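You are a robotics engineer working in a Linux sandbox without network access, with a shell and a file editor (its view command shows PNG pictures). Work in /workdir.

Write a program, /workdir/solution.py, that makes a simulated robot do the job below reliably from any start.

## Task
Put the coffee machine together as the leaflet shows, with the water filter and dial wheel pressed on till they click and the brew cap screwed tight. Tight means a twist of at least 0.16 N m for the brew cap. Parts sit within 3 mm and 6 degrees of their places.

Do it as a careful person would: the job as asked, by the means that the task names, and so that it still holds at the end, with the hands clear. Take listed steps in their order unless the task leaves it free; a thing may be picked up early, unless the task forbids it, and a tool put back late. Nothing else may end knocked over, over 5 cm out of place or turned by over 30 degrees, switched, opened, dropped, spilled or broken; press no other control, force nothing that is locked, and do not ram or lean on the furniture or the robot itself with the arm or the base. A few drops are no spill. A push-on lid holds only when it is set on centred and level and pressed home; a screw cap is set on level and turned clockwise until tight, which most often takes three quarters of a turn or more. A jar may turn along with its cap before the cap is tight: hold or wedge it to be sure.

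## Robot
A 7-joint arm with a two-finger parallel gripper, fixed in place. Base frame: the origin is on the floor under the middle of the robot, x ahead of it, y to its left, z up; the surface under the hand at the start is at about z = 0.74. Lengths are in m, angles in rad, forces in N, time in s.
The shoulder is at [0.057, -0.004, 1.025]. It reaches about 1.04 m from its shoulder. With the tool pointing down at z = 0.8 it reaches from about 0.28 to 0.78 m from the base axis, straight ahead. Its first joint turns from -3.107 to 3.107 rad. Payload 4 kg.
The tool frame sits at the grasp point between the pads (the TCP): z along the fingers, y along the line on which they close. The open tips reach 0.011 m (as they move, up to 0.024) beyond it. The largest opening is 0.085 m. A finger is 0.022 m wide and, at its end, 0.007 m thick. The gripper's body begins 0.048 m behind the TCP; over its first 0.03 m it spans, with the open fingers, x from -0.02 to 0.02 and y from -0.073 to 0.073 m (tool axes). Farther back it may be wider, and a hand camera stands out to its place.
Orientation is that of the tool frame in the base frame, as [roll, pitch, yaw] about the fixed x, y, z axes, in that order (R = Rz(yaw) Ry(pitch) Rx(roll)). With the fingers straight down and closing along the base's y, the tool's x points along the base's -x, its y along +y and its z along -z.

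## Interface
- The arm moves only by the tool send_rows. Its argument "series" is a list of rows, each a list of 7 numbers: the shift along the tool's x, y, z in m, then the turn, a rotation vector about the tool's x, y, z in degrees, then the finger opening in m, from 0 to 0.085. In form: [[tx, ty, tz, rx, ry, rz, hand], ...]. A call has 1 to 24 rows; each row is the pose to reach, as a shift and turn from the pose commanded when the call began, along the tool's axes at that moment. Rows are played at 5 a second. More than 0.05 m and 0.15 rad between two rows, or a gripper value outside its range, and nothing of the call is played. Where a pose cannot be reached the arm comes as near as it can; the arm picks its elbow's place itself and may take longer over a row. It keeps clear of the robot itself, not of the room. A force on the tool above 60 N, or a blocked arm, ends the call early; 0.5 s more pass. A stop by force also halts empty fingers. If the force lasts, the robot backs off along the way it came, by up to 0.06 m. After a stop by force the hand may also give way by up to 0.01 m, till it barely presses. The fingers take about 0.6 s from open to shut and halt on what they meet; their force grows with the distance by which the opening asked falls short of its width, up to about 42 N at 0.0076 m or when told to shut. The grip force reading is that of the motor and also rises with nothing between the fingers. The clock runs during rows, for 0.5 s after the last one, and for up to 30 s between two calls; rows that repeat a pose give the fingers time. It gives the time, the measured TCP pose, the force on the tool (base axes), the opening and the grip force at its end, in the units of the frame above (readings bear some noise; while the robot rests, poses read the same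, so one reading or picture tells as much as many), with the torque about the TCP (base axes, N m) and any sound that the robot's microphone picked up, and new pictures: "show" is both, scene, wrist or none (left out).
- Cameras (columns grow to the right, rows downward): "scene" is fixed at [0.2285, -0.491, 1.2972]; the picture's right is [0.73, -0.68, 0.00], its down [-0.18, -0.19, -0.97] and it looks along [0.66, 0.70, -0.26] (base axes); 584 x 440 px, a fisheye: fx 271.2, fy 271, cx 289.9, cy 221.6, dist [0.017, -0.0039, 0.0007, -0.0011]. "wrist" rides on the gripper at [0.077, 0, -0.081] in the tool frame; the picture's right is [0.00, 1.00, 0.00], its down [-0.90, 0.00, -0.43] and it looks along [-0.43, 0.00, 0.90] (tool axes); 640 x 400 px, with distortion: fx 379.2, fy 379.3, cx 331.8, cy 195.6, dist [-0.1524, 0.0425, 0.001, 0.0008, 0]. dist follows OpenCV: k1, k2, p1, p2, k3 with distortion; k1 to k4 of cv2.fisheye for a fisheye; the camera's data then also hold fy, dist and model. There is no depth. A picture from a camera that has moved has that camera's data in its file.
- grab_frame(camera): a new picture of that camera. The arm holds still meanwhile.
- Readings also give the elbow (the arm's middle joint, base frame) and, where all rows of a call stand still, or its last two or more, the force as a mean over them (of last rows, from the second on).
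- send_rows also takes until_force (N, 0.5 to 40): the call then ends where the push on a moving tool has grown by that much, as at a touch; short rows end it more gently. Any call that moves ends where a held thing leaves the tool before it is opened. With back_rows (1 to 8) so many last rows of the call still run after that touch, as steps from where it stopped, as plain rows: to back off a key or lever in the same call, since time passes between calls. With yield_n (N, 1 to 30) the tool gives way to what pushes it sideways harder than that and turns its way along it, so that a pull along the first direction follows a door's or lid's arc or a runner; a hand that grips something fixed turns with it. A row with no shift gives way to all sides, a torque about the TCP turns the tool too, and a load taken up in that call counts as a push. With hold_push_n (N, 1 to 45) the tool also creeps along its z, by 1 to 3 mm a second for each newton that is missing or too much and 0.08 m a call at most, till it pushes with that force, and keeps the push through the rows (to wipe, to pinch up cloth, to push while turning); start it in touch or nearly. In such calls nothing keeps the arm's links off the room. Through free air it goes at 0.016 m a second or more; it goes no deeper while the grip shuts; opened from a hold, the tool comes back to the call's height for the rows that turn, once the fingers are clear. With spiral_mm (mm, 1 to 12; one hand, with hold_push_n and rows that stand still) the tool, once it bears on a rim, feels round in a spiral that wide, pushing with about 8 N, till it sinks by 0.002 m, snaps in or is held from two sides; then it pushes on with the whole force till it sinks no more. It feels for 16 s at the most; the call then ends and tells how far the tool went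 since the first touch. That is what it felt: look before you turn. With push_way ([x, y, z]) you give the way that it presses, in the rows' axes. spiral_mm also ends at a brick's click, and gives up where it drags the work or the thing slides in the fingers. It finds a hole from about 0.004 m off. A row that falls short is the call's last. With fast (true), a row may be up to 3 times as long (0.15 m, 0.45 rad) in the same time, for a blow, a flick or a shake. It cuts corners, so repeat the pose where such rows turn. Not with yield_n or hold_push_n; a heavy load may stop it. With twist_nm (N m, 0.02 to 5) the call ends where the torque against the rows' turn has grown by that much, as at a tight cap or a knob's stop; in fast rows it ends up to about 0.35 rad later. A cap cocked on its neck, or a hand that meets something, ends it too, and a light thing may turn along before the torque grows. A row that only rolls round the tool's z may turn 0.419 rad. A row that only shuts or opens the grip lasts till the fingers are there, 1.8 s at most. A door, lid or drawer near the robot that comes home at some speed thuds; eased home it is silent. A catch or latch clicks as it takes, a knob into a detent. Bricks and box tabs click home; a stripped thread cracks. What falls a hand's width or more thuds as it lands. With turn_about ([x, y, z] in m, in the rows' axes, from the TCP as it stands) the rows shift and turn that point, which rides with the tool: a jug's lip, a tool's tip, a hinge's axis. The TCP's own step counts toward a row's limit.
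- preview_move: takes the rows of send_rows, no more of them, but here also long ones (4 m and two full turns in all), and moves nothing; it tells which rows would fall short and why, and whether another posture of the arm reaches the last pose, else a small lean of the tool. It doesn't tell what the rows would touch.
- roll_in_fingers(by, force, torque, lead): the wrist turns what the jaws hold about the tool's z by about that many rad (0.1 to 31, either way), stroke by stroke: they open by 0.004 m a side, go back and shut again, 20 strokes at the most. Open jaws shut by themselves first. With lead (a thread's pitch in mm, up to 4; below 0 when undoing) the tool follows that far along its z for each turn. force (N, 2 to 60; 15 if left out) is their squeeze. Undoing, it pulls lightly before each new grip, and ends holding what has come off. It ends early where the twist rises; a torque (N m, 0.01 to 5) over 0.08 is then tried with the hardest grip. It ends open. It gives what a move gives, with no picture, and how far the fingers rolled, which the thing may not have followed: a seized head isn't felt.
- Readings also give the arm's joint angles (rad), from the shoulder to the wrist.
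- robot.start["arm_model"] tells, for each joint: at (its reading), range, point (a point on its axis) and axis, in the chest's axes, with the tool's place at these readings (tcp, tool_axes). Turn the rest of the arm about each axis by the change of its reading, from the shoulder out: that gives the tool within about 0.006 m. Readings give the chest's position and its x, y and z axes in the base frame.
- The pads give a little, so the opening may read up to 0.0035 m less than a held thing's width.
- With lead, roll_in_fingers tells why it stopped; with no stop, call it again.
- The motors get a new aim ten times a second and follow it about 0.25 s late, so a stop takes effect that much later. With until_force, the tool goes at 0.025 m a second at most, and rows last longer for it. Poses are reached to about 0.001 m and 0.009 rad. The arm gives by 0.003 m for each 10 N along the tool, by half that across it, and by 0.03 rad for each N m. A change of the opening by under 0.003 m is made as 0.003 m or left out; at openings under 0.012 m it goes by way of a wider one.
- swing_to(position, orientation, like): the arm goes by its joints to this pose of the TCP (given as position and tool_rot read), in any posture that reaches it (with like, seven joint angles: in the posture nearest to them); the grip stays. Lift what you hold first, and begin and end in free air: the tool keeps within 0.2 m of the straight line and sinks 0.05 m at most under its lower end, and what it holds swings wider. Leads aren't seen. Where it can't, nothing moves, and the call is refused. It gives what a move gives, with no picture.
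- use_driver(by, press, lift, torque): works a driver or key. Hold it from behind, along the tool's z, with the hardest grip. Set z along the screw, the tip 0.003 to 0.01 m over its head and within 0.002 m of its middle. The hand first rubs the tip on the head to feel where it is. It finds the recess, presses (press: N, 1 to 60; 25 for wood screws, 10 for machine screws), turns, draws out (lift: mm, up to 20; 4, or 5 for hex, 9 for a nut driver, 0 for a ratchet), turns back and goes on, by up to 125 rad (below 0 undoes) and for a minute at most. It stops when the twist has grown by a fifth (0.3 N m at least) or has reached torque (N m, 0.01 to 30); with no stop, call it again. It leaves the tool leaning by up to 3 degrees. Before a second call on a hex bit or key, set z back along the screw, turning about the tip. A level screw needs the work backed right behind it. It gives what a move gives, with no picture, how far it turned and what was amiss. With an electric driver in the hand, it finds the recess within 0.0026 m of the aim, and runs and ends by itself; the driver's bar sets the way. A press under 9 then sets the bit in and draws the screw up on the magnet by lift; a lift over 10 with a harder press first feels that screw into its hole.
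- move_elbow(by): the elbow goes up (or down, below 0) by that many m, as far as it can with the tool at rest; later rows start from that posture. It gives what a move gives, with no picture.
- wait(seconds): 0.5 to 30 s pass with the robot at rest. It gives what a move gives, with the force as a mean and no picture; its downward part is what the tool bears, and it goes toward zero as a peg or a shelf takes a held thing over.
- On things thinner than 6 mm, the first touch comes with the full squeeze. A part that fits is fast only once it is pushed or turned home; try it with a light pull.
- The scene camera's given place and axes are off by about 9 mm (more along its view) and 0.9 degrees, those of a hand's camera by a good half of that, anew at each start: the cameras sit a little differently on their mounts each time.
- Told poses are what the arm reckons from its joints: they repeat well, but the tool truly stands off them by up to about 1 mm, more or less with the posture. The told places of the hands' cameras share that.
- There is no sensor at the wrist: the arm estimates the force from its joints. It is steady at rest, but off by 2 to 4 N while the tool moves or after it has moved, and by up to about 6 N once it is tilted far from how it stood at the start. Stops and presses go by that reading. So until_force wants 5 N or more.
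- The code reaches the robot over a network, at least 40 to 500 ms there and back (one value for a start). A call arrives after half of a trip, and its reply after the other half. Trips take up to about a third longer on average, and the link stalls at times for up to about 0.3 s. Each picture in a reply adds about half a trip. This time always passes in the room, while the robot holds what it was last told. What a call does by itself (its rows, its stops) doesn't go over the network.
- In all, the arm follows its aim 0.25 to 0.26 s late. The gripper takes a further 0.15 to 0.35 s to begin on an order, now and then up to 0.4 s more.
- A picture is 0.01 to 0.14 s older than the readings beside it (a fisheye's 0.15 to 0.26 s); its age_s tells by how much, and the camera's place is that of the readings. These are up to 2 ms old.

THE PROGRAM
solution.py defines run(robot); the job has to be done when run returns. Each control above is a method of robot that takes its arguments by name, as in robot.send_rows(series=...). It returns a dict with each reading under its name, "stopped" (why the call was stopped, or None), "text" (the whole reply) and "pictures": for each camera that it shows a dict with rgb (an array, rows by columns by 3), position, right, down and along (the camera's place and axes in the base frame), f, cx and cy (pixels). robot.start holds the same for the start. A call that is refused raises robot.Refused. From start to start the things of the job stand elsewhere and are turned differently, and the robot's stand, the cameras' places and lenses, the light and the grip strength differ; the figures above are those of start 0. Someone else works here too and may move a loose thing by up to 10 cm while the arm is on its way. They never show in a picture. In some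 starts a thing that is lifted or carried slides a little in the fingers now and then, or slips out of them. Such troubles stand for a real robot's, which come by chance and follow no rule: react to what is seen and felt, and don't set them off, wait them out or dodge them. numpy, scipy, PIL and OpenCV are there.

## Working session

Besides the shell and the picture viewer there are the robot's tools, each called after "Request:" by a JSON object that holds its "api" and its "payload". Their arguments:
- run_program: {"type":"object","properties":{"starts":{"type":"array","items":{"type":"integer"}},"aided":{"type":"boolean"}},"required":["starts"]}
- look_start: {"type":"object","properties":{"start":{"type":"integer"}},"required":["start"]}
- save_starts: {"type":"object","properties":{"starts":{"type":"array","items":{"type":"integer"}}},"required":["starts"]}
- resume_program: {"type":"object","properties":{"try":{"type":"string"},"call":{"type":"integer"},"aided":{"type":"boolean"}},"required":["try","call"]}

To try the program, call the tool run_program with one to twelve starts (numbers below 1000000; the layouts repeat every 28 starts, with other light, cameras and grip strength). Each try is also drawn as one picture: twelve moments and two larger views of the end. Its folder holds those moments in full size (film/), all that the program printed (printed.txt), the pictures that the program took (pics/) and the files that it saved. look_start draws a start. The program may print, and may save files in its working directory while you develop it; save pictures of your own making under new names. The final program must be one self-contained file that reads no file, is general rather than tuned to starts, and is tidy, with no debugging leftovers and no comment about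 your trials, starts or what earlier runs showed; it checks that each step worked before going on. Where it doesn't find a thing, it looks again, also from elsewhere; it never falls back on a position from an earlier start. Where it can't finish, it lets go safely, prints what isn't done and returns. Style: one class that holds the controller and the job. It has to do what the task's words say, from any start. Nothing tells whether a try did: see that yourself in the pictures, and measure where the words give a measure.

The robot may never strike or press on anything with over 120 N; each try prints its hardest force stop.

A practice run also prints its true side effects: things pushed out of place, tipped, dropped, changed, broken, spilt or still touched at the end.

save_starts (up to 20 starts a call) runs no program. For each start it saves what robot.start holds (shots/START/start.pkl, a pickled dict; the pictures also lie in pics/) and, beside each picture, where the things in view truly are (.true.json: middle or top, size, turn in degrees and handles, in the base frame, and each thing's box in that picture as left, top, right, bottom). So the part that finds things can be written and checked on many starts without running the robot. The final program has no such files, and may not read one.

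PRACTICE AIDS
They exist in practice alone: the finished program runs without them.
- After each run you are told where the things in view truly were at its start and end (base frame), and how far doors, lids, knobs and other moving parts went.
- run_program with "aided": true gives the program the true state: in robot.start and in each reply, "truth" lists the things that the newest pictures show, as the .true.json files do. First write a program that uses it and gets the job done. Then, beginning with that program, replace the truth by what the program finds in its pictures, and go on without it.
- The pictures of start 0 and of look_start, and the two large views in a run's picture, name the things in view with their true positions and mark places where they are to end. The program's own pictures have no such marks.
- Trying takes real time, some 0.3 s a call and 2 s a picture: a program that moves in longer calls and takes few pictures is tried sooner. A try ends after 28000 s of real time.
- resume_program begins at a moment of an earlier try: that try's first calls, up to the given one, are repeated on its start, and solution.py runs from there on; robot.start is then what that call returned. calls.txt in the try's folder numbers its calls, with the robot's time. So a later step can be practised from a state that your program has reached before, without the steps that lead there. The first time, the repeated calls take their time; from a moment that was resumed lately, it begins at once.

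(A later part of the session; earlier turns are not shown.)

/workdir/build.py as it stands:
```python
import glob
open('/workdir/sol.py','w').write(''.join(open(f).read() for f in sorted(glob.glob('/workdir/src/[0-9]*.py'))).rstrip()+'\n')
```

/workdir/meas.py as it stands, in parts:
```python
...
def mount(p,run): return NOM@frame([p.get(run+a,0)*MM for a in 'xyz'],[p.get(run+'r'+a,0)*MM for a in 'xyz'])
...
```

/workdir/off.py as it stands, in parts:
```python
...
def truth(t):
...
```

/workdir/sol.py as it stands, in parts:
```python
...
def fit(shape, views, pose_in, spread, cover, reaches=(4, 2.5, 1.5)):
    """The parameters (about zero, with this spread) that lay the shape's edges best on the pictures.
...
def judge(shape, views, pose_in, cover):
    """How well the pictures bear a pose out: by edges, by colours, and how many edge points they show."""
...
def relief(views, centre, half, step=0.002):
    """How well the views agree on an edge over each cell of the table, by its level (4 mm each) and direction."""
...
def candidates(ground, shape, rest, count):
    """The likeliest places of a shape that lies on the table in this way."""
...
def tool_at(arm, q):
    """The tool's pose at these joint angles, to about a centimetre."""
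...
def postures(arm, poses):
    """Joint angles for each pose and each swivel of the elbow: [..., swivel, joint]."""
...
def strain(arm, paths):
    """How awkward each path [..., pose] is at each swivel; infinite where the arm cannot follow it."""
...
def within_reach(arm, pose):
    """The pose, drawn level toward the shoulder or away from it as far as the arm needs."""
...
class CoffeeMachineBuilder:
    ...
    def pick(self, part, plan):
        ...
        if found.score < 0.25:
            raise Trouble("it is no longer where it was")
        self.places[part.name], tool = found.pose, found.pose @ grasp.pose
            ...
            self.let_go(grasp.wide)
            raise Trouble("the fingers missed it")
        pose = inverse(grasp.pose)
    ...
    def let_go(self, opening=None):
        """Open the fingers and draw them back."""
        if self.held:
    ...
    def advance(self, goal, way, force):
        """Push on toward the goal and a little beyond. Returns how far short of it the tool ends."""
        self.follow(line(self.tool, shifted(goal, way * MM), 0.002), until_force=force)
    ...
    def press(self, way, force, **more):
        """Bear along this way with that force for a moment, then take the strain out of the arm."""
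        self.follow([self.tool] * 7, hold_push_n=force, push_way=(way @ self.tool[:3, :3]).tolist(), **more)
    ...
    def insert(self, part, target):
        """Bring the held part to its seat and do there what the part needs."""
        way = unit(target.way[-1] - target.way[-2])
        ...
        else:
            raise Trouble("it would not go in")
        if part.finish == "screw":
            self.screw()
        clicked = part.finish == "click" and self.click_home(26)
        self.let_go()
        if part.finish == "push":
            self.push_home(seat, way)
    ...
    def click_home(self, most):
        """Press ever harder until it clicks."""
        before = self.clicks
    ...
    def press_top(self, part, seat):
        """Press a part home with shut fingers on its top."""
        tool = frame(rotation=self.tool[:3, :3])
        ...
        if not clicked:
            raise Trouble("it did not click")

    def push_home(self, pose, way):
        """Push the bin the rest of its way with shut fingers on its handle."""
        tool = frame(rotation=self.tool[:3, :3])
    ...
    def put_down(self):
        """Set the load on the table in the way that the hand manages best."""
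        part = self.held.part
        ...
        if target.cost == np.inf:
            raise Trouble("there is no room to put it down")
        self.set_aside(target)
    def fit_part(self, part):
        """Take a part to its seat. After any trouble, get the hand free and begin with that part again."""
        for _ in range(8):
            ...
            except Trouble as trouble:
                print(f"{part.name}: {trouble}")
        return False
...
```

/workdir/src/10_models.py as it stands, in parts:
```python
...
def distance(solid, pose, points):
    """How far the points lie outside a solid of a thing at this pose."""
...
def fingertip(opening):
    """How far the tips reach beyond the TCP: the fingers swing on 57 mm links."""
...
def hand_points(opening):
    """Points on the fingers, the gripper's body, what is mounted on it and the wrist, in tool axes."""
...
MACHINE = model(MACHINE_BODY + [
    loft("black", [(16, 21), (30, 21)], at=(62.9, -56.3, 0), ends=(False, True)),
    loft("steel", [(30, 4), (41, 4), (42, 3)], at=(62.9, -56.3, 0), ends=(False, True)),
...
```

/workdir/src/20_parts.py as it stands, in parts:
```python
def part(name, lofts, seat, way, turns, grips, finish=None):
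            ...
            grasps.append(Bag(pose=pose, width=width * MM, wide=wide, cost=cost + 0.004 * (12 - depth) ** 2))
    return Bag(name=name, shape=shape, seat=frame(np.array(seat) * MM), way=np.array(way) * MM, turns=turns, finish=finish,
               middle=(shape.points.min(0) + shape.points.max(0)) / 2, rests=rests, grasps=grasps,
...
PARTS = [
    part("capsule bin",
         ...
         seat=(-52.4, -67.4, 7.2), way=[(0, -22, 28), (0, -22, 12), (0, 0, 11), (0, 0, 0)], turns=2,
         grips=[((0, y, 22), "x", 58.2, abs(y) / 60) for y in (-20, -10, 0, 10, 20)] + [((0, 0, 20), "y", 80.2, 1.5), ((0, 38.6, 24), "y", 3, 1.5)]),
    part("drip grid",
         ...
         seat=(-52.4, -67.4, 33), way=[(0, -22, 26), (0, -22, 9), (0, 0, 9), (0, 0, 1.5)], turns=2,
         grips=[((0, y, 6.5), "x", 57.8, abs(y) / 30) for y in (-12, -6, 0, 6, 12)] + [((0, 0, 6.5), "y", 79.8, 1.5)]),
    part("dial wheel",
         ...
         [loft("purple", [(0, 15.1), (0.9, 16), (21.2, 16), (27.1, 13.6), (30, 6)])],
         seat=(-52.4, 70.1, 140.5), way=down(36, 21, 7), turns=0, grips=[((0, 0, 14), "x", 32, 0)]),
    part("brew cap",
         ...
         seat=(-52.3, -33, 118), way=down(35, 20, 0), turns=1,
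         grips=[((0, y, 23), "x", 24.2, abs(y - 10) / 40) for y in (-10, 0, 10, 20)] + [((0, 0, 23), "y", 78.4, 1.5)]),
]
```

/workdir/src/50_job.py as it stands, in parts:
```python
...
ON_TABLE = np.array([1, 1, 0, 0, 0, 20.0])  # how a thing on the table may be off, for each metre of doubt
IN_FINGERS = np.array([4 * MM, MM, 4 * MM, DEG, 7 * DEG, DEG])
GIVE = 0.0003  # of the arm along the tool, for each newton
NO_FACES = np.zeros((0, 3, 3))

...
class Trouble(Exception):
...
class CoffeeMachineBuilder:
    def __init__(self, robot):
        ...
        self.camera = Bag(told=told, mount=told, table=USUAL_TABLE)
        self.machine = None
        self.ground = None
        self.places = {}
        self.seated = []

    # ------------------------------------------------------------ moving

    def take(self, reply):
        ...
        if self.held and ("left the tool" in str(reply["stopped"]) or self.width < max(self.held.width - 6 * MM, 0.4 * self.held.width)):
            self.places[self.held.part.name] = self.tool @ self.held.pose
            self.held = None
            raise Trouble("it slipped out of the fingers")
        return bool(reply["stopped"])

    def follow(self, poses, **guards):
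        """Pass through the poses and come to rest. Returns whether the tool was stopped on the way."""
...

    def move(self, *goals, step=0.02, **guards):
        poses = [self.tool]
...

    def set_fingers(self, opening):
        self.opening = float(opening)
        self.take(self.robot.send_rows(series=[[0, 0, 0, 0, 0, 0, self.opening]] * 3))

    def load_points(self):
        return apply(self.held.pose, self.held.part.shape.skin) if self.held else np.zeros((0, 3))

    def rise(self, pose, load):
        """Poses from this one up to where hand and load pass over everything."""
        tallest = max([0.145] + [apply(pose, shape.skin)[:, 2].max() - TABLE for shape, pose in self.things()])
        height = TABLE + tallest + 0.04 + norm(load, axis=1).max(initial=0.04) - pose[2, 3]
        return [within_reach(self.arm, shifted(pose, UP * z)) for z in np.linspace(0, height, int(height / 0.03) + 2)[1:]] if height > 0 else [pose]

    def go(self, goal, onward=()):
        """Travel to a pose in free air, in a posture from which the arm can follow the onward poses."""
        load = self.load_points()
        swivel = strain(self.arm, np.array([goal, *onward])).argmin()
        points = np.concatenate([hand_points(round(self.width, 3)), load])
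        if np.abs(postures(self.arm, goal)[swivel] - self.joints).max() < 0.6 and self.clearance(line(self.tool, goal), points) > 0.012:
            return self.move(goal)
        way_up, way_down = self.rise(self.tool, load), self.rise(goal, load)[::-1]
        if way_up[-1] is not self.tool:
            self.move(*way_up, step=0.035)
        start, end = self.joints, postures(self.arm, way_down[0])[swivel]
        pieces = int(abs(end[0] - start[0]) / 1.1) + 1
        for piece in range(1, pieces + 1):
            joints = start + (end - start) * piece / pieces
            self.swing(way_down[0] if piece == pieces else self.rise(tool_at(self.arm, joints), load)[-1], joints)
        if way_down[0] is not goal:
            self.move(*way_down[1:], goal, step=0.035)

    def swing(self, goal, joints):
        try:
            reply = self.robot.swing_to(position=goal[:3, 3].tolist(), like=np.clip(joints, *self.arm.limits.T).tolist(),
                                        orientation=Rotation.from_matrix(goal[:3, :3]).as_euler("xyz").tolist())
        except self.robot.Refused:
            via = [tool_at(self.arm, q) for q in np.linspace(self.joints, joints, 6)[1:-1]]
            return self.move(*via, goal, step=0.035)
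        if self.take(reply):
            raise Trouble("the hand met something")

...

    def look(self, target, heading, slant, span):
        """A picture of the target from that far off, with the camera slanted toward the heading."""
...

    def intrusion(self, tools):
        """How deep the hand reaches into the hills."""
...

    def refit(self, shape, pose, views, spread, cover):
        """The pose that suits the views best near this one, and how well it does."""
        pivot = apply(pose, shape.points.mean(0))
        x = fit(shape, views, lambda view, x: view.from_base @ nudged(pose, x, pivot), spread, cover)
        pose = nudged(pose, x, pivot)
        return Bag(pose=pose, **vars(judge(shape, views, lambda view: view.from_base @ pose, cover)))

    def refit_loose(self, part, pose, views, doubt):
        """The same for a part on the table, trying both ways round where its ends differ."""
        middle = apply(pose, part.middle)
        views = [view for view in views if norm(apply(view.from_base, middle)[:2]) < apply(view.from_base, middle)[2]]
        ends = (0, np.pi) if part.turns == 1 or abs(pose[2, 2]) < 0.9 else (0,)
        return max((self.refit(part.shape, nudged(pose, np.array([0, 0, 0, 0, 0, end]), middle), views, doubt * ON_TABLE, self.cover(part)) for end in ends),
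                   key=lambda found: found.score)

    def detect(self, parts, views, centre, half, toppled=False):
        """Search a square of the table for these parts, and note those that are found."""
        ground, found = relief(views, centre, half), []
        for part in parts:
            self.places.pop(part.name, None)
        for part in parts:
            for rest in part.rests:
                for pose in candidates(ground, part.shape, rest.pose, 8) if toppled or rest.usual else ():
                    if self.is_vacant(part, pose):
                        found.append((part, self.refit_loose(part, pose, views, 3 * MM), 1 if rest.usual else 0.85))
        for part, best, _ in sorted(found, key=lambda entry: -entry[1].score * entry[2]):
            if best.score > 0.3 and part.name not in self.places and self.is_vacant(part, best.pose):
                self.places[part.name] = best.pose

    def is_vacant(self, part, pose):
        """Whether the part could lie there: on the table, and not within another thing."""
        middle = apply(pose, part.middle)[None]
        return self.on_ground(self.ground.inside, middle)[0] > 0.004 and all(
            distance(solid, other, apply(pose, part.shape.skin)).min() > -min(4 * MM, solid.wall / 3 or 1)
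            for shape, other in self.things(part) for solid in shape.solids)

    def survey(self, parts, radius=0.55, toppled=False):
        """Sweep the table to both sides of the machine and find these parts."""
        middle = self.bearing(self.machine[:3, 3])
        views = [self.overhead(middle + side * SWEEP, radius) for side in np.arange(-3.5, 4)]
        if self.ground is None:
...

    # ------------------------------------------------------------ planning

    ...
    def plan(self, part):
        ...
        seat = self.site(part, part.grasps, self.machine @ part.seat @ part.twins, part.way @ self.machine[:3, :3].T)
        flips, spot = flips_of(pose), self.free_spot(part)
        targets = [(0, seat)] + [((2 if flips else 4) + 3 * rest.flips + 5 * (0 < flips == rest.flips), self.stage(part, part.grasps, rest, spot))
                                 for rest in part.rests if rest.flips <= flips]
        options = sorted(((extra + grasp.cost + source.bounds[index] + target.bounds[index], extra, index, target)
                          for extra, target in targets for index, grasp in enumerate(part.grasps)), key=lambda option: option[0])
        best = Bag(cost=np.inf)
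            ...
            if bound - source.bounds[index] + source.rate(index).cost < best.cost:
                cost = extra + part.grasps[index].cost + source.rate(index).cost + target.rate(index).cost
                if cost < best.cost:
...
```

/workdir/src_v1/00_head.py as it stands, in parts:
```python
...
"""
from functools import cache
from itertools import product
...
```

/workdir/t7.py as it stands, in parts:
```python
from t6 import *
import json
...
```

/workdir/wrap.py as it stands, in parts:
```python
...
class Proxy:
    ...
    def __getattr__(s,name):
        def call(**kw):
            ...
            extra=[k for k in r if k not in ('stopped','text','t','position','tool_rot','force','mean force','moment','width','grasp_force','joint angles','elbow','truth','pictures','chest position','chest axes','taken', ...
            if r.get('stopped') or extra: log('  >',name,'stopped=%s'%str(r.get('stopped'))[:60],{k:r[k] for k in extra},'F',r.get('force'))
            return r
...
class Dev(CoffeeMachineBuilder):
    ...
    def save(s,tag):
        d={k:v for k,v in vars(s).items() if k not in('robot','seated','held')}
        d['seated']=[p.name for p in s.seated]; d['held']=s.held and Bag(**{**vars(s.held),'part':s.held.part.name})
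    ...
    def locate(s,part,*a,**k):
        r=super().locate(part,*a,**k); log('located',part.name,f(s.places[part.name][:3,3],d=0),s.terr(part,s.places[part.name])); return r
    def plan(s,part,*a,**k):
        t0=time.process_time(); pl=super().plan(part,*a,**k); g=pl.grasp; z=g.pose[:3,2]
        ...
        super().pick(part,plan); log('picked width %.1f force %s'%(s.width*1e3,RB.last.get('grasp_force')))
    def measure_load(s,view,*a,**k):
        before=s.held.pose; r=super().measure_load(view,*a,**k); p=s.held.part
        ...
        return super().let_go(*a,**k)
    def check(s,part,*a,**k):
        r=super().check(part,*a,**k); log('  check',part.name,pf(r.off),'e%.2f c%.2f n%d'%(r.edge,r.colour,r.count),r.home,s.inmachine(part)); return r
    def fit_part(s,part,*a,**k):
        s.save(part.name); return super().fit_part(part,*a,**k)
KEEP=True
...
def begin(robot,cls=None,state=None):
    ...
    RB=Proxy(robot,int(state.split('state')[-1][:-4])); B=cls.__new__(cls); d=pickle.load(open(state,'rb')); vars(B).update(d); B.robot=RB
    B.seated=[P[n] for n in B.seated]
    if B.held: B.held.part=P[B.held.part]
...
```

```bash
cd /workdir; sed "s/, 'truth'.*//" runs/014_start0/printed.txt | cut -c1-700 | head -6
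```

```text
[[-3.05433, 3.05433], [-2.19911, 2.19911], [-3.05433, 3.05433], [0.03491, 2.53073], [-3.05433, 3.05433], [-2.04204, 2.04204], [-3.05433, 3.05433]]
{'stopped': None, 'text': 'every row is in reach', 'every row is in reach': ''
{'stopped': None, 'text': 'every row is in reach', 'every row is in reach': ''
{'stopped': None, 'text': 'would fall short: row 1, 2 (row 1: joint 6, 7 at its end (1 is at the shoulder); short by 0.001 m and 0.349 rad; another posture of the arm reaches the last pose)', 'would fall short': 'row 1, 2 (row 1: joint 6, 7 at its end (1 is at the shoulder); short by 0.001 m and 0.349 rad; another posture of the arm reaches the last pose)'
{'stopped': None, 'text': 'would fall short: row 2 (row 2: joint 4, 7 at its end (1 is at the shoulder); short by 0.34 m and 0.0 rad; no clear posture reaches the last pose from here)', 'would fall short': 'row 2 (row 2: joint 4, 7 at its end (1 is at the shoulder); short by 0.34 m and 0.0 rad; no clear posture reaches the last pose from here)'
None [-0.496, 0.356, -0.904, 1.578, 0.286, 1.347, 1.578] [3.142, 0.002, 2.021] ['joint angles', 'elbow', "joints allow a turn about the tool's z of", 'chest position', 'chest axes'
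```

```bash
cd /workdir; python3 - <<'E'
p='src/20_parts.py'; s=open(p).read()
s=s.replace('seat=(-52.4, 70.1, 140.5), way=down(36, 21, 7)','seat=(-52.4, 70.1, 145), way=down(32, 17, 2.5)')
s=s.replace('''abs(y) / 60) for y in (-20, -10, 0, 10, 20)] + [((0, 0, 20), "y", 80.2, 1.5), ((0, 38.6, 24), "y", 3, 1.5)]),''',
 '''abs(y) / 50) for y in (-26, -13, 0, 13, 26)]
         + [((0, 0, 20), "y", 80.2, 1.5), ((0, 38.6, 24), "y", 3, 1.5)]),''')
s=s.replace('abs(y) / 30) for y in (-12, -6, 0, 6, 12)]','abs(y) / 25) for y in (-24, -16, -8, 0, 8, 16, 24)]')
s=s.replace('abs(y - 10) / 40) for y in (-10, 0, 10, 20)]','abs(y - 24) / 30) for y in (-12, 0, 12, 24)]')
open(p,'w').write(s)

p='src/50_job.py'; s=open(p).read()
def swap(a,b,new):
    global s
    i=s.index(a); j=s.index(b,i); s=s[:i]+new+s[j:]
s=s.replace('IN_FINGERS = np.array([4 * MM, MM, 4 * MM, DEG, 7 * DEG, DEG])\n','''ANYHOW = np.array([1, 1, 1, 20, 20, 20.0])  # the same for a thing that may be raised or tilted
SLIDE = np.array([4 * MM, 0.7 * MM, 5 * DEG])  # how a load may move between the pads: down, across and tilting
''')
s=s.replace('''        self.seated = []
''','''        self.seated = []
        self.fallen = set()
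        self.failures = Counter()
''',1)
s=s.replace('''            self.places[self.held.part.name] = self.tool @ self.held.pose
            self.held = None
            raise Trouble("it slipped out of the fingers")''','''            self.places[self.held.part.name] = self.tool @ self.held.pose
            self.fallen.add(self.held.part.name)
            self.held = None
            raise Trouble("it slipped out of the fingers")''')
swap('    def follow(','    def move(','''    def rows_to(self, poses):
        steps = inverse(self.tool) @ np.array(poses)
        return [[*step[:3, 3].tolist(), *(rotation_of(step) / DEG).tolist(), self.opening] for step in steps]

    def follow(self, poses, **guards):
        """Pass through the poses and come to rest. Returns whether the tool was stopped on the way."""
        poses = [*poses, poses[-1]]
        for first in range(0, len(poses), 24):
            if self.take(self.robot.send_rows(series=self.rows_to(poses[first:first + 24]), **guards)):
                return True
        return False

''')
swap('    def set_fingers(','    def swing(','''    def set_fingers(self, opening):
        self.opening = float(opening)
        self.take(self.robot.send_rows(series=[[0, 0, 0, 0, 0, 0, self.opening]] * 3))

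    def open_hand(self):
        """Open the fingers wide, as soon as there is room for that."""
        tools = [shifted(self.tool, UP * height) for height in np.arange(0, 0.15, 0.02)]
        tool = next((tool for tool in tools if self.clearance([tool], hand_points(OPEN)) > 4 * MM), tools[-1])
        if tool is not tools[0]:
            self.move(within_reach(self.arm, tool))
        if self.opening < OPEN:
            self.set_fingers(OPEN)

    def load_points(self):
        return apply(self.held.pose, self.held.part.shape.skin) if self.held else np.zeros((0, 3))

    def rise(self, pose, load):
        """Poses from this one up to where hand and load pass over everything."""
        tallest = max([0.145] + [apply(pose, shape.skin)[:, 2].max() - TABLE for shape, pose in self.things()])
        height = TABLE + tallest + 0.04 + norm(load, axis=1).max(initial=0.04) - pose[2, 3]
        heights = np.linspace(0, height, int(height / 0.03) + 2)[1:] if height > 0 else ()
        return [within_reach(self.arm, shifted(pose, UP * z)) for z in heights] or [pose]

    def low_road(self, goal, joints, points):
        """Poses along the joints' own way to the goal, no higher than is needed to pass over what stands there."""
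        tops = np.zeros_like(self.ground.hill)
        for shape, pose in self.things():
            for solid in shape.solids:
                corners = apply(pose @ solid.pose, solid.half * list(product((-1, 1), repeat=3))) - self.ground.cells[0, 0]
                hull = cv2.convexHull(np.int32(np.round(corners[:, :2] / 0.005)))
                tops = np.maximum(tops, cv2.fillConvexPoly(np.zeros_like(tops), hull, corners[:, 2].max()))
        tops = np.maximum(self.ground.hill, cv2.dilate(tops, cv2.getStructuringElement(cv2.MORPH_ELLIPSE, (11, 11))))
        count = int(np.abs(joints - self.joints) @ (20, 15, 5, 15, 3, 5, 3)) + 3
        poses = [self.tool, *(tool_at(self.arm, q) for q in np.linspace(self.joints, joints, count)[1:-1]), goal]
        needs = [(self.on_ground(tops, apply(pose, points)) - points @ pose[2, :3]).max() + TABLE + 0.025 for pose in poses]
        needs[0], needs[-1] = max(needs[0], self.tool[2, 3]), max(needs[-1], goal[2, 3])
        needs = np.max([needs, [needs[0], *needs[:-1]], [*needs[1:], needs[-1]]], 0)
        heights = np.minimum(np.maximum.accumulate(needs), np.maximum.accumulate(needs[::-1])[::-1])
        return [within_reach(self.arm, shifted(pose, UP * (z - pose[2, 3]))) for pose, z in zip(poses, heights)] + [goal]

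    def can_follow(self, poses):
        some = [poses[k] for k in np.unique(np.linspace(0, len(poses) - 1, 24).astype(int))]
        try:
            return "would fall short" not in self.robot.preview_move(series=self.rows_to(some))
        except self.robot.Refused:
            return False

    def go(self, goal, onward=()):
        """Travel to a pose in free air, in a posture from which the arm can follow the onward poses."""
        load = self.load_points()
        swivel = strain(self.arm, np.array([goal, *onward])).argmin()
        joints, points = postures(self.arm, goal)[swivel], np.concatenate([hand_points(round(self.width, 3)), load])
        if np.abs(joints - self.joints).max() < 0.6 and self.clearance(line(self.tool, goal), points) > 0.012:
            return self.move(goal)
        if self.held:
            road = self.low_road(goal, joints, points)
            if self.can_follow([*road, *onward]):
                return self.move(*road)
        way_up, way_down = self.rise(self.tool, load), self.rise(goal, load)[::-1]
        if way_up[-1] is not self.tool:
            self.move(*way_up, step=0.035)
        start, end = self.joints, postures(self.arm, way_down[0])[swivel]
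        pieces = int(abs(end[0] - start[0]) / 1.1) + 1
        for piece in range(1, pieces + 1):
            joints = start + (end - start) * piece / pieces
            self.swing(way_down[0] if piece == pieces else self.rise(tool_at(self.arm, joints), load)[-1], joints)
        if way_down[0] is not goal:
            self.move(*way_down[1:], goal, step=0.035)

''')
swap('    def look(','    def intrusion(','''    def look(self, target, heading, slant, span, either_side=False):
        """A picture of the target from that far off, with the camera slanted toward the heading."""
        aim = self.camera.mount[:3, 3] + span * np.array([-np.sin(SIGHT), 0, np.cos(SIGHT)])
        points, options = np.concatenate([hand_points(OPEN), self.load_points()]), []
        for side, turn, less in product((0, 180)[:1 + either_side], (0, 25, -25, 50, -50), (0, 10, 25, 45)):
            tool = pointing_down(heading + (side + turn) * DEG, slant - SIGHT - less * DEG)
            wanted = shifted(tool, target - tool[:3, :3] @ aim)
            tool = within_reach(self.arm, wanted)
            cost = abs(turn) / 60 + less / (12 if either_side else 25) + (25 if either_side else 8) * norm(tool - wanted) / span
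            options.append((cost + min(strain(self.arm, tool[None]).min(), 30) / 3, tool))
        least, best = np.inf, None
        for cost, tool in sorted(options, key=lambda option: option[0]):
            for _ in range(20):
                if cost < least and (self.clearance([tool], points) < 0.03 or self.intrusion([tool]) > 0):
                    cost, tool = cost + 0.3, within_reach(self.arm, shifted(tool, UP * 0.015))
            if either_side and cost < least:
                eye = apply(tool, self.camera.mount[:3, 3])
                cost += 3 * (self.clearance([np.eye(4)], np.linspace(eye, target + 0.06 * unit(eye - target), 25)) < 0.01)
            if cost < least:
                least, best = cost, tool
        self.go(best)
        return self.picture()

''')
swap('    def refit(','    # ------------------------------------------------------------ planning','''    def refit(self, shape, pose, views, spread, cover):
        """The pose that suits the views best near this one, and how well it does."""
        pivot = apply(pose, shape.points.mean(0))
        x = fit(shape, views, lambda view, x: view.from_base @ nudged(pose, x, pivot), spread, cover)
        pose = nudged(pose, x, pivot)
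        return Bag(pose=pose, **vars(judge(shape, views, lambda view: view.from_base @ pose, cover)))

    def refit_loose(self, part, pose, views, spread):
        """The same for a loose part, trying both ways round where its ends differ."""
        middle = apply(pose, part.middle)
        views = [view for view in views if norm(apply(view.from_base, middle)[:2]) < apply(view.from_base, middle)[2]]
        ends = (0, np.pi) if part.turns == 1 or flips_of(pose) == 1 else (0,)
        poses = [nudged(pose, np.array([0, 0, 0, 0, 0, end]), middle) for end in ends]
        return max((self.refit(part.shape, pose, views, spread, self.cover(part)) for pose in poses), key=lambda found: found.score)

    def detect(self, parts, views, centre, half, floors=(0,)):
        """Search a square for these parts, lying at one of these heights over the table, and note those that are found."""
        ground, found = relief(views, centre, half), []
        for part in parts:
            self.places.pop(part.name, None)
        for part, floor in product(parts, floors):
            for rest in part.rests:
                if rest.usual or len(parts) == 1:
                    for pose in candidates(ground, part.shape, shifted(rest.pose, UP * floor), 8):
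                        if self.is_vacant(part, pose):
                            best = self.refit_loose(part, pose, views, 3 * MM * ON_TABLE)
                            found.append((best.score * (1 if rest.usual or part.name in self.fallen else 0.8), part, best.pose))
        for score, part, pose in sorted(found, key=lambda entry: -entry[0]):
            if score > 0.3 and part.name not in self.places and self.is_vacant(part, pose):
                self.places[part.name] = pose

    def is_vacant(self, part, pose):
        """Whether the part could lie there: on the table or the machine, and not within another thing."""
        skin, middle = apply(pose, part.shape.skin), apply(pose, part.middle)
        foot = np.array([[*middle[:2], skin[:, 2].min()]])
        gaps = [distance(solid, self.machine, foot)[0] for solid in MACHINE.solids] + [foot[0, 2] - TABLE]
        return min(gaps) < 3 * MM and self.on_ground(self.ground.inside, foot)[0] > 0.004 and all(
            distance(solid, other, skin).min() > -min(4 * MM, solid.wall / 3 or 1)
            for shape, other in self.things(part) for solid in shape.solids)

    def survey(self, parts, radius=0.55):
        """Sweep the table to both sides of the machine and find these parts."""
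        middle = self.bearing(self.machine[:3, 3])
        views = [self.overhead(middle + side * SWEEP, radius) for side in np.arange(-3.5, 4)]
        if self.ground is None:
            self.map_table(views)
        self.detect(parts, views, self.arm.shoulder + 0.4 * apply(spin(middle), np.eye(3)[0]), 0.72)

    def search_near(self, part, place):
        """Look for a part from three sides around the place where it was last known."""
        target, bearing = np.array([*place[:2], TABLE]), self.bearing(place)
        self.places.pop(part.name, None)
        views = [self.look(target, bearing + heading * DEG, 8 * DEG, 0.42) for heading in (80, 0, -80)]
        self.detect([part], views, target, 0.3, FLOORS if part.name in self.fallen else (0,))

    def inspect(self, part):
        """Measure a part that has been found, from its side and from above. Returns whether it is there."""
        pose = self.places[part.name]
        target, bearing = apply(pose, part.middle), self.bearing(pose[:3, 3])
        side = np.arctan2(pose[1, 0], pose[0, 0]) if part.turns and not flips_of(pose) % 2 else bearing + np.pi / 2
        views = [self.look(target, side, 45 * DEG, 0.28, either_side=True)]
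        side = (np.arctan2(self.tool[1, 0], self.tool[0, 0]) - bearing + np.pi) % (2 * np.pi) - np.pi
        views.append(self.look(target, bearing + side / 2, 0, 0.3))
        if part.name in self.fallen:
            views.append(self.look(target, bearing + side - np.sign(side) * np.pi / 2, 35 * DEG, 0.28, either_side=True))
            self.detect([part], views, target, 0.12, FLOORS)
        found = self.refit_loose(part, self.places.pop(part.name, pose), views, 4 * MM * ON_TABLE)
        if part.name in self.fallen:
            leaning = self.refit(part.shape, found.pose, views, 4 * MM * ANYHOW, self.cover(part))
            found = leaning if leaning.edge > found.edge + 0.08 else found
        if found.edge > 0.3 and found.score > 0.2:
            self.places[part.name] = found.pose
        return part.name in self.places

    def locate(self, part):
        """Measure a loose part afresh, searching ever wider if it is not where it was."""
        last = self.places.get(part.name)
        if last is not None:
            if part.name not in self.fallen and self.inspect(part):
                return
            self.search_near(part, last[:3, 3])
        for radius in (0.62, 0.46, 0.55, None):
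            if part.name in self.places and self.inspect(part):
                return
            if radius:
                self.survey([part], radius)
        raise Trouble("it was not found")

    def see_load(self, view, pose, spread):
        """The held part's pose in the fingers as this picture has it near the given one, and how well its edges fit."""
        shape, to_camera, faces = self.held.part.shape, inverse(self.camera.mount), self.cover(self.held.part)(view)
        down, pads = unit(-view.tool[2, :3] * (1, 0, 1)), UP * (fingertip(self.width) - 8 * MM)

        def slid(x):
            return nudged(pose, np.array([*(x[0] * down + x[1] * np.cross((0, 1, 0), down)), 0, x[2], 0]), pads)
        seen = slid(fit(shape, [view], lambda _, x: to_camera @ slid(x), spread, lambda _: faces))
        return Bag(pose=seen, edge=judge(shape, [view], lambda _: to_camera @ seen, lambda _: faces).edge)

    def has_slid(self, view):
        """Whether the held part has moved in the fingers since it was last seen. If so, note how it sits now."""
        held = self.held
        still, moved = (self.see_load(view, held.seen, share * SLIDE) for share in (0.08, 1))
        change = moved.pose @ inverse(held.seen)
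        points = self.load_points()
        if moved.edge < still.edge + 0.08 or norm(apply(change, points) - points, axis=1).max() < 1.5 * MM:
            return False
        held.pose, held.seen = change @ held.pose, moved.pose
        return True

    def see_machine(self, view):
        """How the machine stands off its known place in this picture, which takes in the arm's own error there."""
        for doubt in (2 * MM, 7 * MM):
            spread = np.array([doubt, doubt, 0.7 * MM, 0.002, 0.002, 4 * doubt])
            found = self.refit(MACHINE, self.machine, [view], spread, self.cover(machine=False))
            if found.edge > 0.35:
                break
        if found.edge < 0.2:
            self.machine_doubtful = True
            raise Trouble("the machine is not where it was")
        offset = found.pose @ inverse(self.machine)
        if norm(apply(offset, apply(self.machine, MACHINE.skin)) - apply(self.machine, MACHINE.skin), axis=1).max() > 4 * MM:
            self.machine_doubtful = True
        return offset

    def remeasure_machine(self):
        """Find the machine anew near its last place, with all that is seated on it."""
        target, bearing = self.machine[:3, 3], self.bearing(self.machine[:3, 3])
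        views = [self.look(target, bearing + heading * DEG, 12 * DEG, 0.47) for heading in (80, 0, -80)]
        poses = [self.machine, *candidates(relief(views, target, 0.32, 0.004), MACHINE, np.eye(4), 2)]
        fits = [self.refit(MACHINE, pose, views, 4 * MM * ON_TABLE, self.cover(machine=False)) for pose in poses]
        self.machine, self.machine_doubtful = max(fits, key=lambda found: found.edge).pose, False

''')
s=s.replace("NO_FACES = ","FLOORS = (0, 0.016, 0.135)  # the table, the machine's base and its top\nNO_FACES = ")
s=s.replace("        self.machine = None\n","        self.machine = None\n        self.machine_doubtful = False\n")
s=s.replace('''        flips, spot = flips_of(pose), self.free_spot(part)
''','''        if part.finish == "screw":
            seat.bounds[[grasp.pose[2, 2] > -np.cos(6 * DEG) for grasp in part.grasps]] = np.inf
        costs = [grasp.cost + 0.4 * self.failures[id(grasp)] for grasp in part.grasps]
        flips, spot = flips_of(pose), self.free_spot(part)
''')
s=s.replace("((extra + grasp.cost + source.bounds[index]","((extra + cost + source.bounds[index]").replace("for index, grasp in enumerate(part.grasps)), key","for index, cost in enumerate(costs)), key").replace("cost = extra + part.grasps[index].cost + source","cost = extra + costs[index] + source")
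open(p,'w').write(s)
p='src/00_head.py'; s=open(p).read()
s=s.replace("from functools import cache","from collections import Counter\nfrom functools import cache")
open(p,'w').write(s)
E
cat > src/60_handle.py <<'E'
    # ------------------------------------------------------------ handling

    def pick(self, part, plan):
        grasp, pose = plan.grasp, plan.source.pose
        self.set_fingers(grasp.wide)
        self.go(self.backed(pose @ grasp.pose), [pose @ grasp.pose])
        found = self.refit(part.shape, pose, [self.picture()], 1.2 * MM * ON_TABLE, self.cover(part))
        if found.edge < 0.3 or found.score < 0.15:
            raise Trouble("it is no longer where it was")
        self.places[part.name], tool = found.pose, found.pose @ grasp.pose
        self.move(self.backed(tool, 0.04))
        self.move(tool, step=0.005, until_force=9)
        self.settle(tool)
        tool = self.tool
        self.set_fingers(0)
        if not max(grasp.width - 5 * MM, 0.2 * grasp.width) < self.width < grasp.width + 3 * MM:
            self.let_go(grasp.wide)
            raise Trouble("the fingers missed it")
        pose = inverse(grasp.pose)
        pose[[0, 2], 3] = (inverse(tool) @ found.pose)[[0, 2], 3]
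        self.held = Bag(part=part, width=self.width, pose=pose)
        self.held.seen = self.see_load(self.picture(), pose, SLIDE * (0.3, 1, 0.2)).pose
        self.fallen.discard(part.name)
        self.move(shifted(tool, UP * 0.03), step=0.01)

    def let_go(self, opening=None):
        """Open the fingers and draw them back."""
        if self.held:
            self.places[self.held.part.name] = self.tool @ self.held.pose
        self.held = None
        self.set_fingers(opening or min(OPEN, self.width + 0.009))
        self.move(self.backed(self.tool), step=0.01)

    def tools_for(self, pose, way):
        """Where the tool has to be for its load to pass along this way to the pose."""
        return [shifted(pose, offset) @ inverse(self.held.pose) for offset in way]

    def advance(self, goal, way, force):
        """Push on toward the goal and a little beyond. Returns how far short of it the tool ends."""
        self.follow(line(self.tool, shifted(goal, way * MM), 0.002), until_force=force)
        return (goal - self.tool)[:3, 3] @ way

    def press(self, way, force, **more):
        """Bear along this way with that force for a moment, then take the strain out of the arm."""
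        self.follow([self.tool] * 7, hold_push_n=force, push_way=(way @ self.tool[:3, :3]).tolist(), **more)
        self.follow([shifted(self.tool, -way * GIVE * (force - 3))])

    def set_aside(self, target):
        """Stand the load on the table."""
        part, tools = self.held.part, self.tools_for(target.pose, target.way)
        self.go(tools[0], tools[1:])
        if self.has_slid(self.picture()):
            tools = self.tools_for(target.pose, target.way)
            self.move(tools[0])
        self.advance(shifted(tools[-1], -UP * 3 * MM), -UP, 6)
        self.let_go()
        self.places[part.name] = target.pose

    def put_down(self):
        """Set the load on the table in the way that the hand manages best."""
        part = self.held.part
        grasp = Bag(pose=inverse(self.held.pose), width=round(self.width, 3), wide=min(OPEN, round(self.width + 0.01, 3)))
        spot = self.free_spot(part)
        targets = [(self.stage(part, [grasp], rest, spot).rate(0), rest.flips) for rest in part.rests]
        target = min(targets, key=lambda pair: pair[0].cost + 3 * pair[1])[0]
        if target.cost == np.inf:
            raise Trouble("there is no room to put it down")
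        self.set_aside(target)

    def enter(self, part, tools, way):
        """Lead the load into its seat, feeling for the opening if need be. Returns whether it went in."""
        allowed = {"click": 4, "screw": 10, "push": 10}.get(part.finish, 2.2) * MM
        if self.follow(line(self.tool, tools[1], 0.005) + (line(tools[1], tools[2], 0.005) if len(tools) > 3 else []), until_force=9):
            return False
        self.settle(tools[-2])
        if self.advance(tools[-1], way, 10) > allowed:
            self.press(way, 9, spiral_mm=4)
        return -3 * MM < (tools[-1] - self.tool)[:3, 3] @ way < allowed and not self.has_slid(self.picture())

    def insert(self, part, target):
        """Bring the held part to its seat and do there what the part needs."""
        way, tools, taken = unit(target.way[-1] - target.way[-2]), self.tools_for(target.pose, target.way), self.held.pose
        self.go(tools[0], tools[1:])
        for _ in range(2):
            view = self.picture()
            if self.has_slid(view) or self.held.pose is not taken:
                raise Trouble("it has slid in the fingers")
            seat = self.see_machine(view) @ target.pose
            tools = self.tools_for(seat, target.way)
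            if self.enter(part, tools, way):
                break
            inside = (self.tool - tools[-2])[:3, 3] @ way
            self.move(*([shifted(self.tool, -way * inside)] if inside > 0 else []), tools[1], tools[0], step=0.005)
        else:
            raise Trouble("it would not go in")
        if part.finish == "screw":
            self.screw()
        clicked = part.finish == "click" and self.click_home(26)
        self.let_go()
        if part.finish == "push":
            self.push_home(seat, way)
        elif part.finish == "click" and not clicked:
            self.press_top(part, seat)

    def click_home(self, most):
        """Press ever harder until it clicks."""
        before = self.clicks
        for force in range(18, most + 1, 4):
            self.press(-UP, force)
            if self.clicks > before:
                return True
        return False

    def press_top(self, part, seat):
        """Press a part home with shut fingers on its top."""
        tool = frame(rotation=self.tool[:3, :3])
        touch = shifted(tool, seat[:3, 3] + UP * 2 * part.middle[2] - tool[:3, 2] * fingertip(0))
        self.move(shifted(touch, UP * 0.03))
        self.set_fingers(0)
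        self.move(shifted(touch, UP * 0.014))
        self.advance(touch, -UP, 8)
        clicked = self.click_home(38)
        self.move(shifted(touch, UP * 0.04))
        if not clicked:
            raise Trouble("it did not click")

    def push_home(self, pose, way):
        """Push the bin the rest of its way with shut fingers on its handle."""
        tool = frame(rotation=self.tool[:3, :3])
        tip = tool[:3, 2] * fingertip(0)
        touch = shifted(tool, apply(pose, np.array([0, -43.6, 31]) * MM) - tip - way * 0.011 * abs(tool[2, 2]))
        ready = shifted(touch, -way * 0.052)
        self.move(self.backed(ready))
        self.set_fingers(0)
        self.move(ready)
        self.follow(line(self.tool, shifted(touch, -way * 0.006), 0.004), until_force=12)
        self.advance(shifted(touch, way * MM), way, 8)
        self.move(shifted(touch, -way * 0.015), self.backed(shifted(touch, -way * 0.015)), step=0.01)

    def screw(self):
        """Turn the cap on until even a fresh grip no longer moves it with TIGHT."""
        self.places[self.held.part.name] = self.tool @ self.held.pose
        self.held = None
        for _ in range(4):
            reply = self.robot.roll_in_fingers(by=14, force=18, torque=TIGHT, lead=4)
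            self.take(reply)
            self.opening = self.width
            if "twist" in str(reply["stopped"]) and abs(reply["fingers rolled"]) < 0.3:
                return
        self.let_go()
        raise Trouble("it did not come tight")

    def check(self, part):
        """Whether the part is seen at its seat, from above or else also from the side. If not, note where it is."""
        self.open_hand()
        seat, views = self.machine @ part.seat, []
        middle, front = apply(seat, part.middle), np.arctan2(-seat[1, 1], -seat[0, 1])
        for heading in (None, front, front + np.pi / 2)[part.finish == "push":]:
            views.append(self.picture() if heading is None else self.look(middle, heading, 50 * DEG, 0.27, either_side=True))
            views[-1].from_base = views[-1].from_base @ self.see_machine(views[-1])
            found = self.refit(part.shape, seat, views, 2.5 * MM * ANYHOW, self.cover(part))
            off = inverse(seat) @ found.pose
            turn = norm(rotation_of(off)[:3 if part.turns else 2])
            shift = norm(apply(off, part.middle) - part.middle)
            self.last_check = Bag(off=off, **vars(found))
            if found.edge > 0.3 and shift < (1.4 + 0.4 * len(views)) * MM and turn < (1.5 + len(views)) * DEG:
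                return True
        self.places[part.name] = found.pose
        if found.edge < 0.3:
            self.fallen.add(part.name)
        return False

    def fit_part(self, part):
        """Take a part to its seat. After any trouble, get the hand free and begin with that part again."""
        for _ in range(12):
            plan = None
            try:
                if self.machine_doubtful:
                    self.remeasure_machine()
                if self.held:
                    self.put_down()
                self.open_hand()
                self.locate(part)
                plan = self.plan(part)
                self.pick(part, plan)
                if not plan.direct:
                    self.set_aside(plan.target)
                    continue
                self.insert(part, plan.target)
                if not self.check(part):
                    raise Trouble("it is not at its seat")
                self.seated.append(part)
                return True
            except (Trouble, self.robot.Refused) as trouble:
                print(f"{part.name}: {trouble}")
                if plan:
                    self.failures[id(plan.grasp)] += 1
        return False

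    def stand_clear(self):
        """Set down whatever is in the hand and lift the hand away."""
        for step in (lambda: self.held and self.put_down(), self.open_hand, lambda: self.move(*self.rise(self.tool, self.load_points()))):
            try:
                step()
            except (Trouble, self.robot.Refused) as trouble:
                print(f"While clearing away: {trouble}")

    def build(self):
        try:
            self.find_machine()
            self.survey(PARTS)
            for part in PARTS:
                if not self.fit_part(part):
                    break
        except (Trouble, self.robot.Refused) as trouble:
            print(trouble)
        self.stand_clear()
        missing = [part.name for part in PARTS if part not in self.seated]
        print(f"Not done: {', '.join(missing)}." if missing else "The coffee machine is put together.")


def run(robot):
    CoffeeMachineBuilder(robot).build()
E
python3 - <<'E'
p='/workdir/src/50_job.py'; s=open(p).read()
s=s.replace("GIVE = ","TIGHT = 0.3  # N m, well over what the cap needs\nGIVE = ",1)
open(p,'w').write(s)
p='/workdir/src/10_models.py'; s=open(p).read(); print(s.count('Bag(name'))
E
python3 build.py; cat t6.py | head -30; grep -h "roll_in" -A3 runs/013_start2/log.txt | cut -c1-220 | head -5
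```

```text
0
from off import *
import view as VV
def builder(run,start=None):
    st=pickle.load(open('shots/%d/start.pkl'%int(run.split('start')[1]),'rb'))
    return CoffeeMachineBuilder(Bag(start=st))
if __name__=='__main__':
  tiles=[]
  for run in RUNS:
    V,T=load(run); B=builder(run); B.camera.mount,B.machine=CAL[run]; b=B.bearing(B.machine[:3,3]); t0=time.time()
    V=[v for v in V if v.tag!='cal' and abs(B.bearing(v.tool[:3,3])-b)<72*DEG]
    B.map_table(V); B.detect(PARTS,V,B.arm.shoulder+.4*np.array([np.cos(b),np.sin(b),0]),.72)
    bad=[]
    for p in PARTS:
        if p.name not in B.places: bad.append('no '+p.name); continue
        e=apply(B.places[p.name],p.middle)-T[p.name]['centre']
        if norm(e)>.004: bad.append((p.name,(e*1e3).round()))
    print(run,bad,'%.0fs'%(time.time()-t0),flush=True)
    im=np.dstack([B.ground.hill*900,(B.ground.inside>0)*90+B.ground.inside*600,0*B.ground.hill]).clip(0,255).astype(np.uint8)
    for n,t in T.items():
        c=np.array([[x,y,0] for x,y in((1,1),(1,-1),(-1,-1),(-1,1))])*t['size']/2; c=apply(frame(t['centre'])@spin(t['yaw']*DEG),c)
        cv2.polylines(im,[((c[:,:2]-B.ground.cells[0,0,:2])/.005).astype(np.int32)],True,(0,0,255))
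    tiles.append(im[::-1])
  VV.mont(tiles,4,'a.png')
 413   894   > roll_in_fingers stopped=the twist at the wrist rose to the torque asked for {'fingers rolled': 7.679, 'strokes': 5} F [-2.2, 0.1, 2.6]
 414   894 rolled cap [0.534, -0.032, 0.901] -165.0 [0.875, 0.927] machine [0.463, -0.083, 0.811] -91.0 tool [533.0 -31.0 914.9] [72.2 -13.3 -997.3] M [-0.12 -0.32 0.10] F [-2.2 0.1 2.6] w 0.0736 q7 -0.983
 415   908   > roll_in_fingers stopped=the twist at the wrist rose to the torque asked for {'fingers rolled': 0.017, 'strokes': 2} F [-2.8, 0.1, 4.7]
 416   908 rolled cap [0.534, -0.032, 0.901] -166.0 [0.875, 0.927] machine [0.463, -0.083, 0.811] -91.0 tool [532.7 -31.1 915.8] [74.1 -12.6 -997.2] M [-0.10 -0.35 0.19] F [-2.8 0.1 4.7] w 0.0752 q7 -1.08
```

```bash
cd /workdir; sed -i '/self.last_check/d; s/missing = \[part.name for part in PARTS if part not in self.seated\]/missing = [part.name for part in PARTS[len(self.seated):]]/' src/60_handle.py; python3 build.py; python3 - <<'E'
p='wrap.py'; s=open(p).read()
def swap(a,b,new):
    global s
    i=s.index(a); j=s.index(b,i); s=s[:i]+new+s[j:]
swap("    def measure_load","    def advance",'''    def see_load(s,*a):
        r=super().see_load(*a); s._loads=[*getattr(s,'_loads',[])[-1:],r]; return r
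    def has_slid(s,view):
        before=s.held.seen; r=super().has_slid(view); p=s.held.part; a,b=s._loads; d=b.pose@inverse(before)
        log('  load','SLID' if r else 'same',f((apply(b.pose,p.middle)-apply(before,p.middle))[[0,2]]),'t%.1f e%.2f>%.2f'%(rotation_of(d)[1]/DEG,a.edge,b.edge),s.terr(p,s.tool@s.held.pose)); return r
    def refit(s,*a):
        s._fit=super().refit(*a); return s._fit
    def see_machine(s,view):
        m=super().see_machine(view); log('  machine seen',pf(inverse(s.machine)@m@s.machine),'e%.2f n%d'%(s._fit.edge,s._fit.count),'DOUBT' if s.machine_doubtful else ''); return m
    def remeasure_machine(s):
        old=s.machine; super().remeasure_machine(); log('REMEASURED',pf(inverse(old)@s.machine))
    def inspect(s,part):
        r=super().inspect(part); s._insp='e%.2f c%.2f'%(s._fit.edge,s._fit.colour)
        if not r: log('  inspect failed',part.name,s._insp)
        return r
    def search_near(s,part,place):
        super().search_near(part,place); log('  SEARCH near',f(place,d=0),part.name in s.places and pf(s.places[part.name]),RB.truth.get(part.name,{}).get('centre'),RB.truth.get(part.name,{}).get('tilt'))
    def can_follow(s,poses):
        r=super().can_follow(poses)
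        if not r: log('  NOROAD',RB.last.get('text','')[:150])
        return r
''')
swap("    def check","    def fit_part",'''    def check(s,part,*a,**k):
        n=RB.n; r=super().check(part,*a,**k); g=s._fit; off=inverse(s.machine@part.seat)@g.pose
        log('  check',part.name,f(apply(off,part.middle)-part.middle),f(rotation_of(off),1/DEG),'e%.2f c%.2f n%d calls%d'%(g.edge,g.colour,g.count,RB.n-n),r,s.inmachine(part)); return r
''')
s=s.replace("s.terr(part,s.places[part.name])); return r\n    def plan","s.terr(part,s.places[part.name]),s._insp); return r\n    def plan")
s=s.replace("if r.get('stopped') or extra:","if name!='preview_move' and (r.get('stopped') or extra):")
s=s.replace("if k not in('robot','seated','held')}","if k not in('robot','seated','held','failures')}").replace("    B.seated=[P","    B.failures=Counter(); B.seated=[P")
open(p,'w').write(s)
E
sed -i 's/^from t6 import \*/from sol import *\nimport sys,time,pickle\ndef truth(t):\n    p=[q for q in PARTS if q.name==t["name"]]\n    if not p: return frame((*t["centre"][:2],TABLE))@spin(t["yaw"]*DEG)\n    r=p[0].rests[1 if t["tilt"]>45 else 0]; return frame((*t["centre"][:2],TABLE))@spin(t["yaw"]*DEG)@r.pose\ndef builder(run): return CoffeeMachineBuilder(Bag(start=pickle.load(open("shots\/%s\/start.pkl"%run[5:],"rb"))))/' t7.py; grep -n "def truth" -A8 off.py; (OMP_NUM_THREADS=1 timeout 560 python3 t7.py 0 5.5 > o0.txt 2>&1 &) ; OMP_NUM_THREADS=1 timeout 560 python3 t7.py 1 5.5 > o1.txt 2>&1; cat o0.txt o1.txt | cut -c1-260
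```

```text
13:def truth(t):
14-    n=t['name']; M=frame((*t['centre'][:2],TABLE))@spin(t['yaw']*DEG)
15-    if n=='water filter' and t['tilt']>45: M=M@frame((-.0493,0,.018),(0,np.pi/2,0))
16-    return M
17-def err(A,B,turns=1):
18-    d=(A[:3,3]-B[:3,3])*1e3; a=rotation_of(A@inverse(B))[2]/DEG
19-    if turns==2: a=(a+90)%180-90
20-    return np.r_[d[:2],a*(turns>0)]
21-RUNS=sorted(r.split('/')[1] for r in glob.glob('runs/00[78]_*'))
0 49s 
2 46s 
4 45s grid    w80 l-10 at[0 0 7] g2.1 s0.9 t0.9 STAGE
6 42s filter  w36 l-60 at[ 0  0 36] g0.6 s1.2 t2.1 STAGE
8 40s 
10 36s 
12 37s filter  w36 l90 at[ 0 -4 36] g0.3 s0.1 t0.1 STAGE | filter  w36 l60 at[ 0  0 36] g0.6 s1.2 t3.9 STAGE
14 46s 
16 53s 
18 38s filter  w36 l-60 at[ 0  0 36] g0.6 s1.6 t2.1 STAGE | coffee capsule FAIL
20 48s 
22 61s filter  w14 l60 at[ 0  0 90] g0.6 s1.3 t2.1 STAGE
1 49s filter  w36 l90 at[ 0 -4 36] g0.3 s0.1 t0.1 STAGE
3 44s 
5 45s 
7 36s cap     w59 l-20 at[ 0  3 22] g0.1 s0.3 t0.3 STAGE
9 46s 
11 40s filter  w36 l-90 at[ 0  4 36] g0.3 s0.1 t0.1 STAGE
13 38s 
15 40s 
17 47s 
19 55s cap     w59 l-10 at[ 0  2 18] g0.0 s0.5 t0.1 STAGE
21 60s bin     w56 l30 at[  0 -21  23] g0.1 s1.0 t0.6 STAGE
23 45s 
```

```bash
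cd /workdir; cat > solution.py <<'E'
import sys; sys.path.insert(0,'/workdir')
def run(robot):
    import wrap
    B=wrap.begin(robot); B.build(); B.save('end')
E
(OMP_NUM_THREADS=1 timeout 900 sh -c 'python3 t7.py 24 5.5; python3 t7.py 25 5.5' > o0.txt 2>&1 &)
```

```text
(no output)
```

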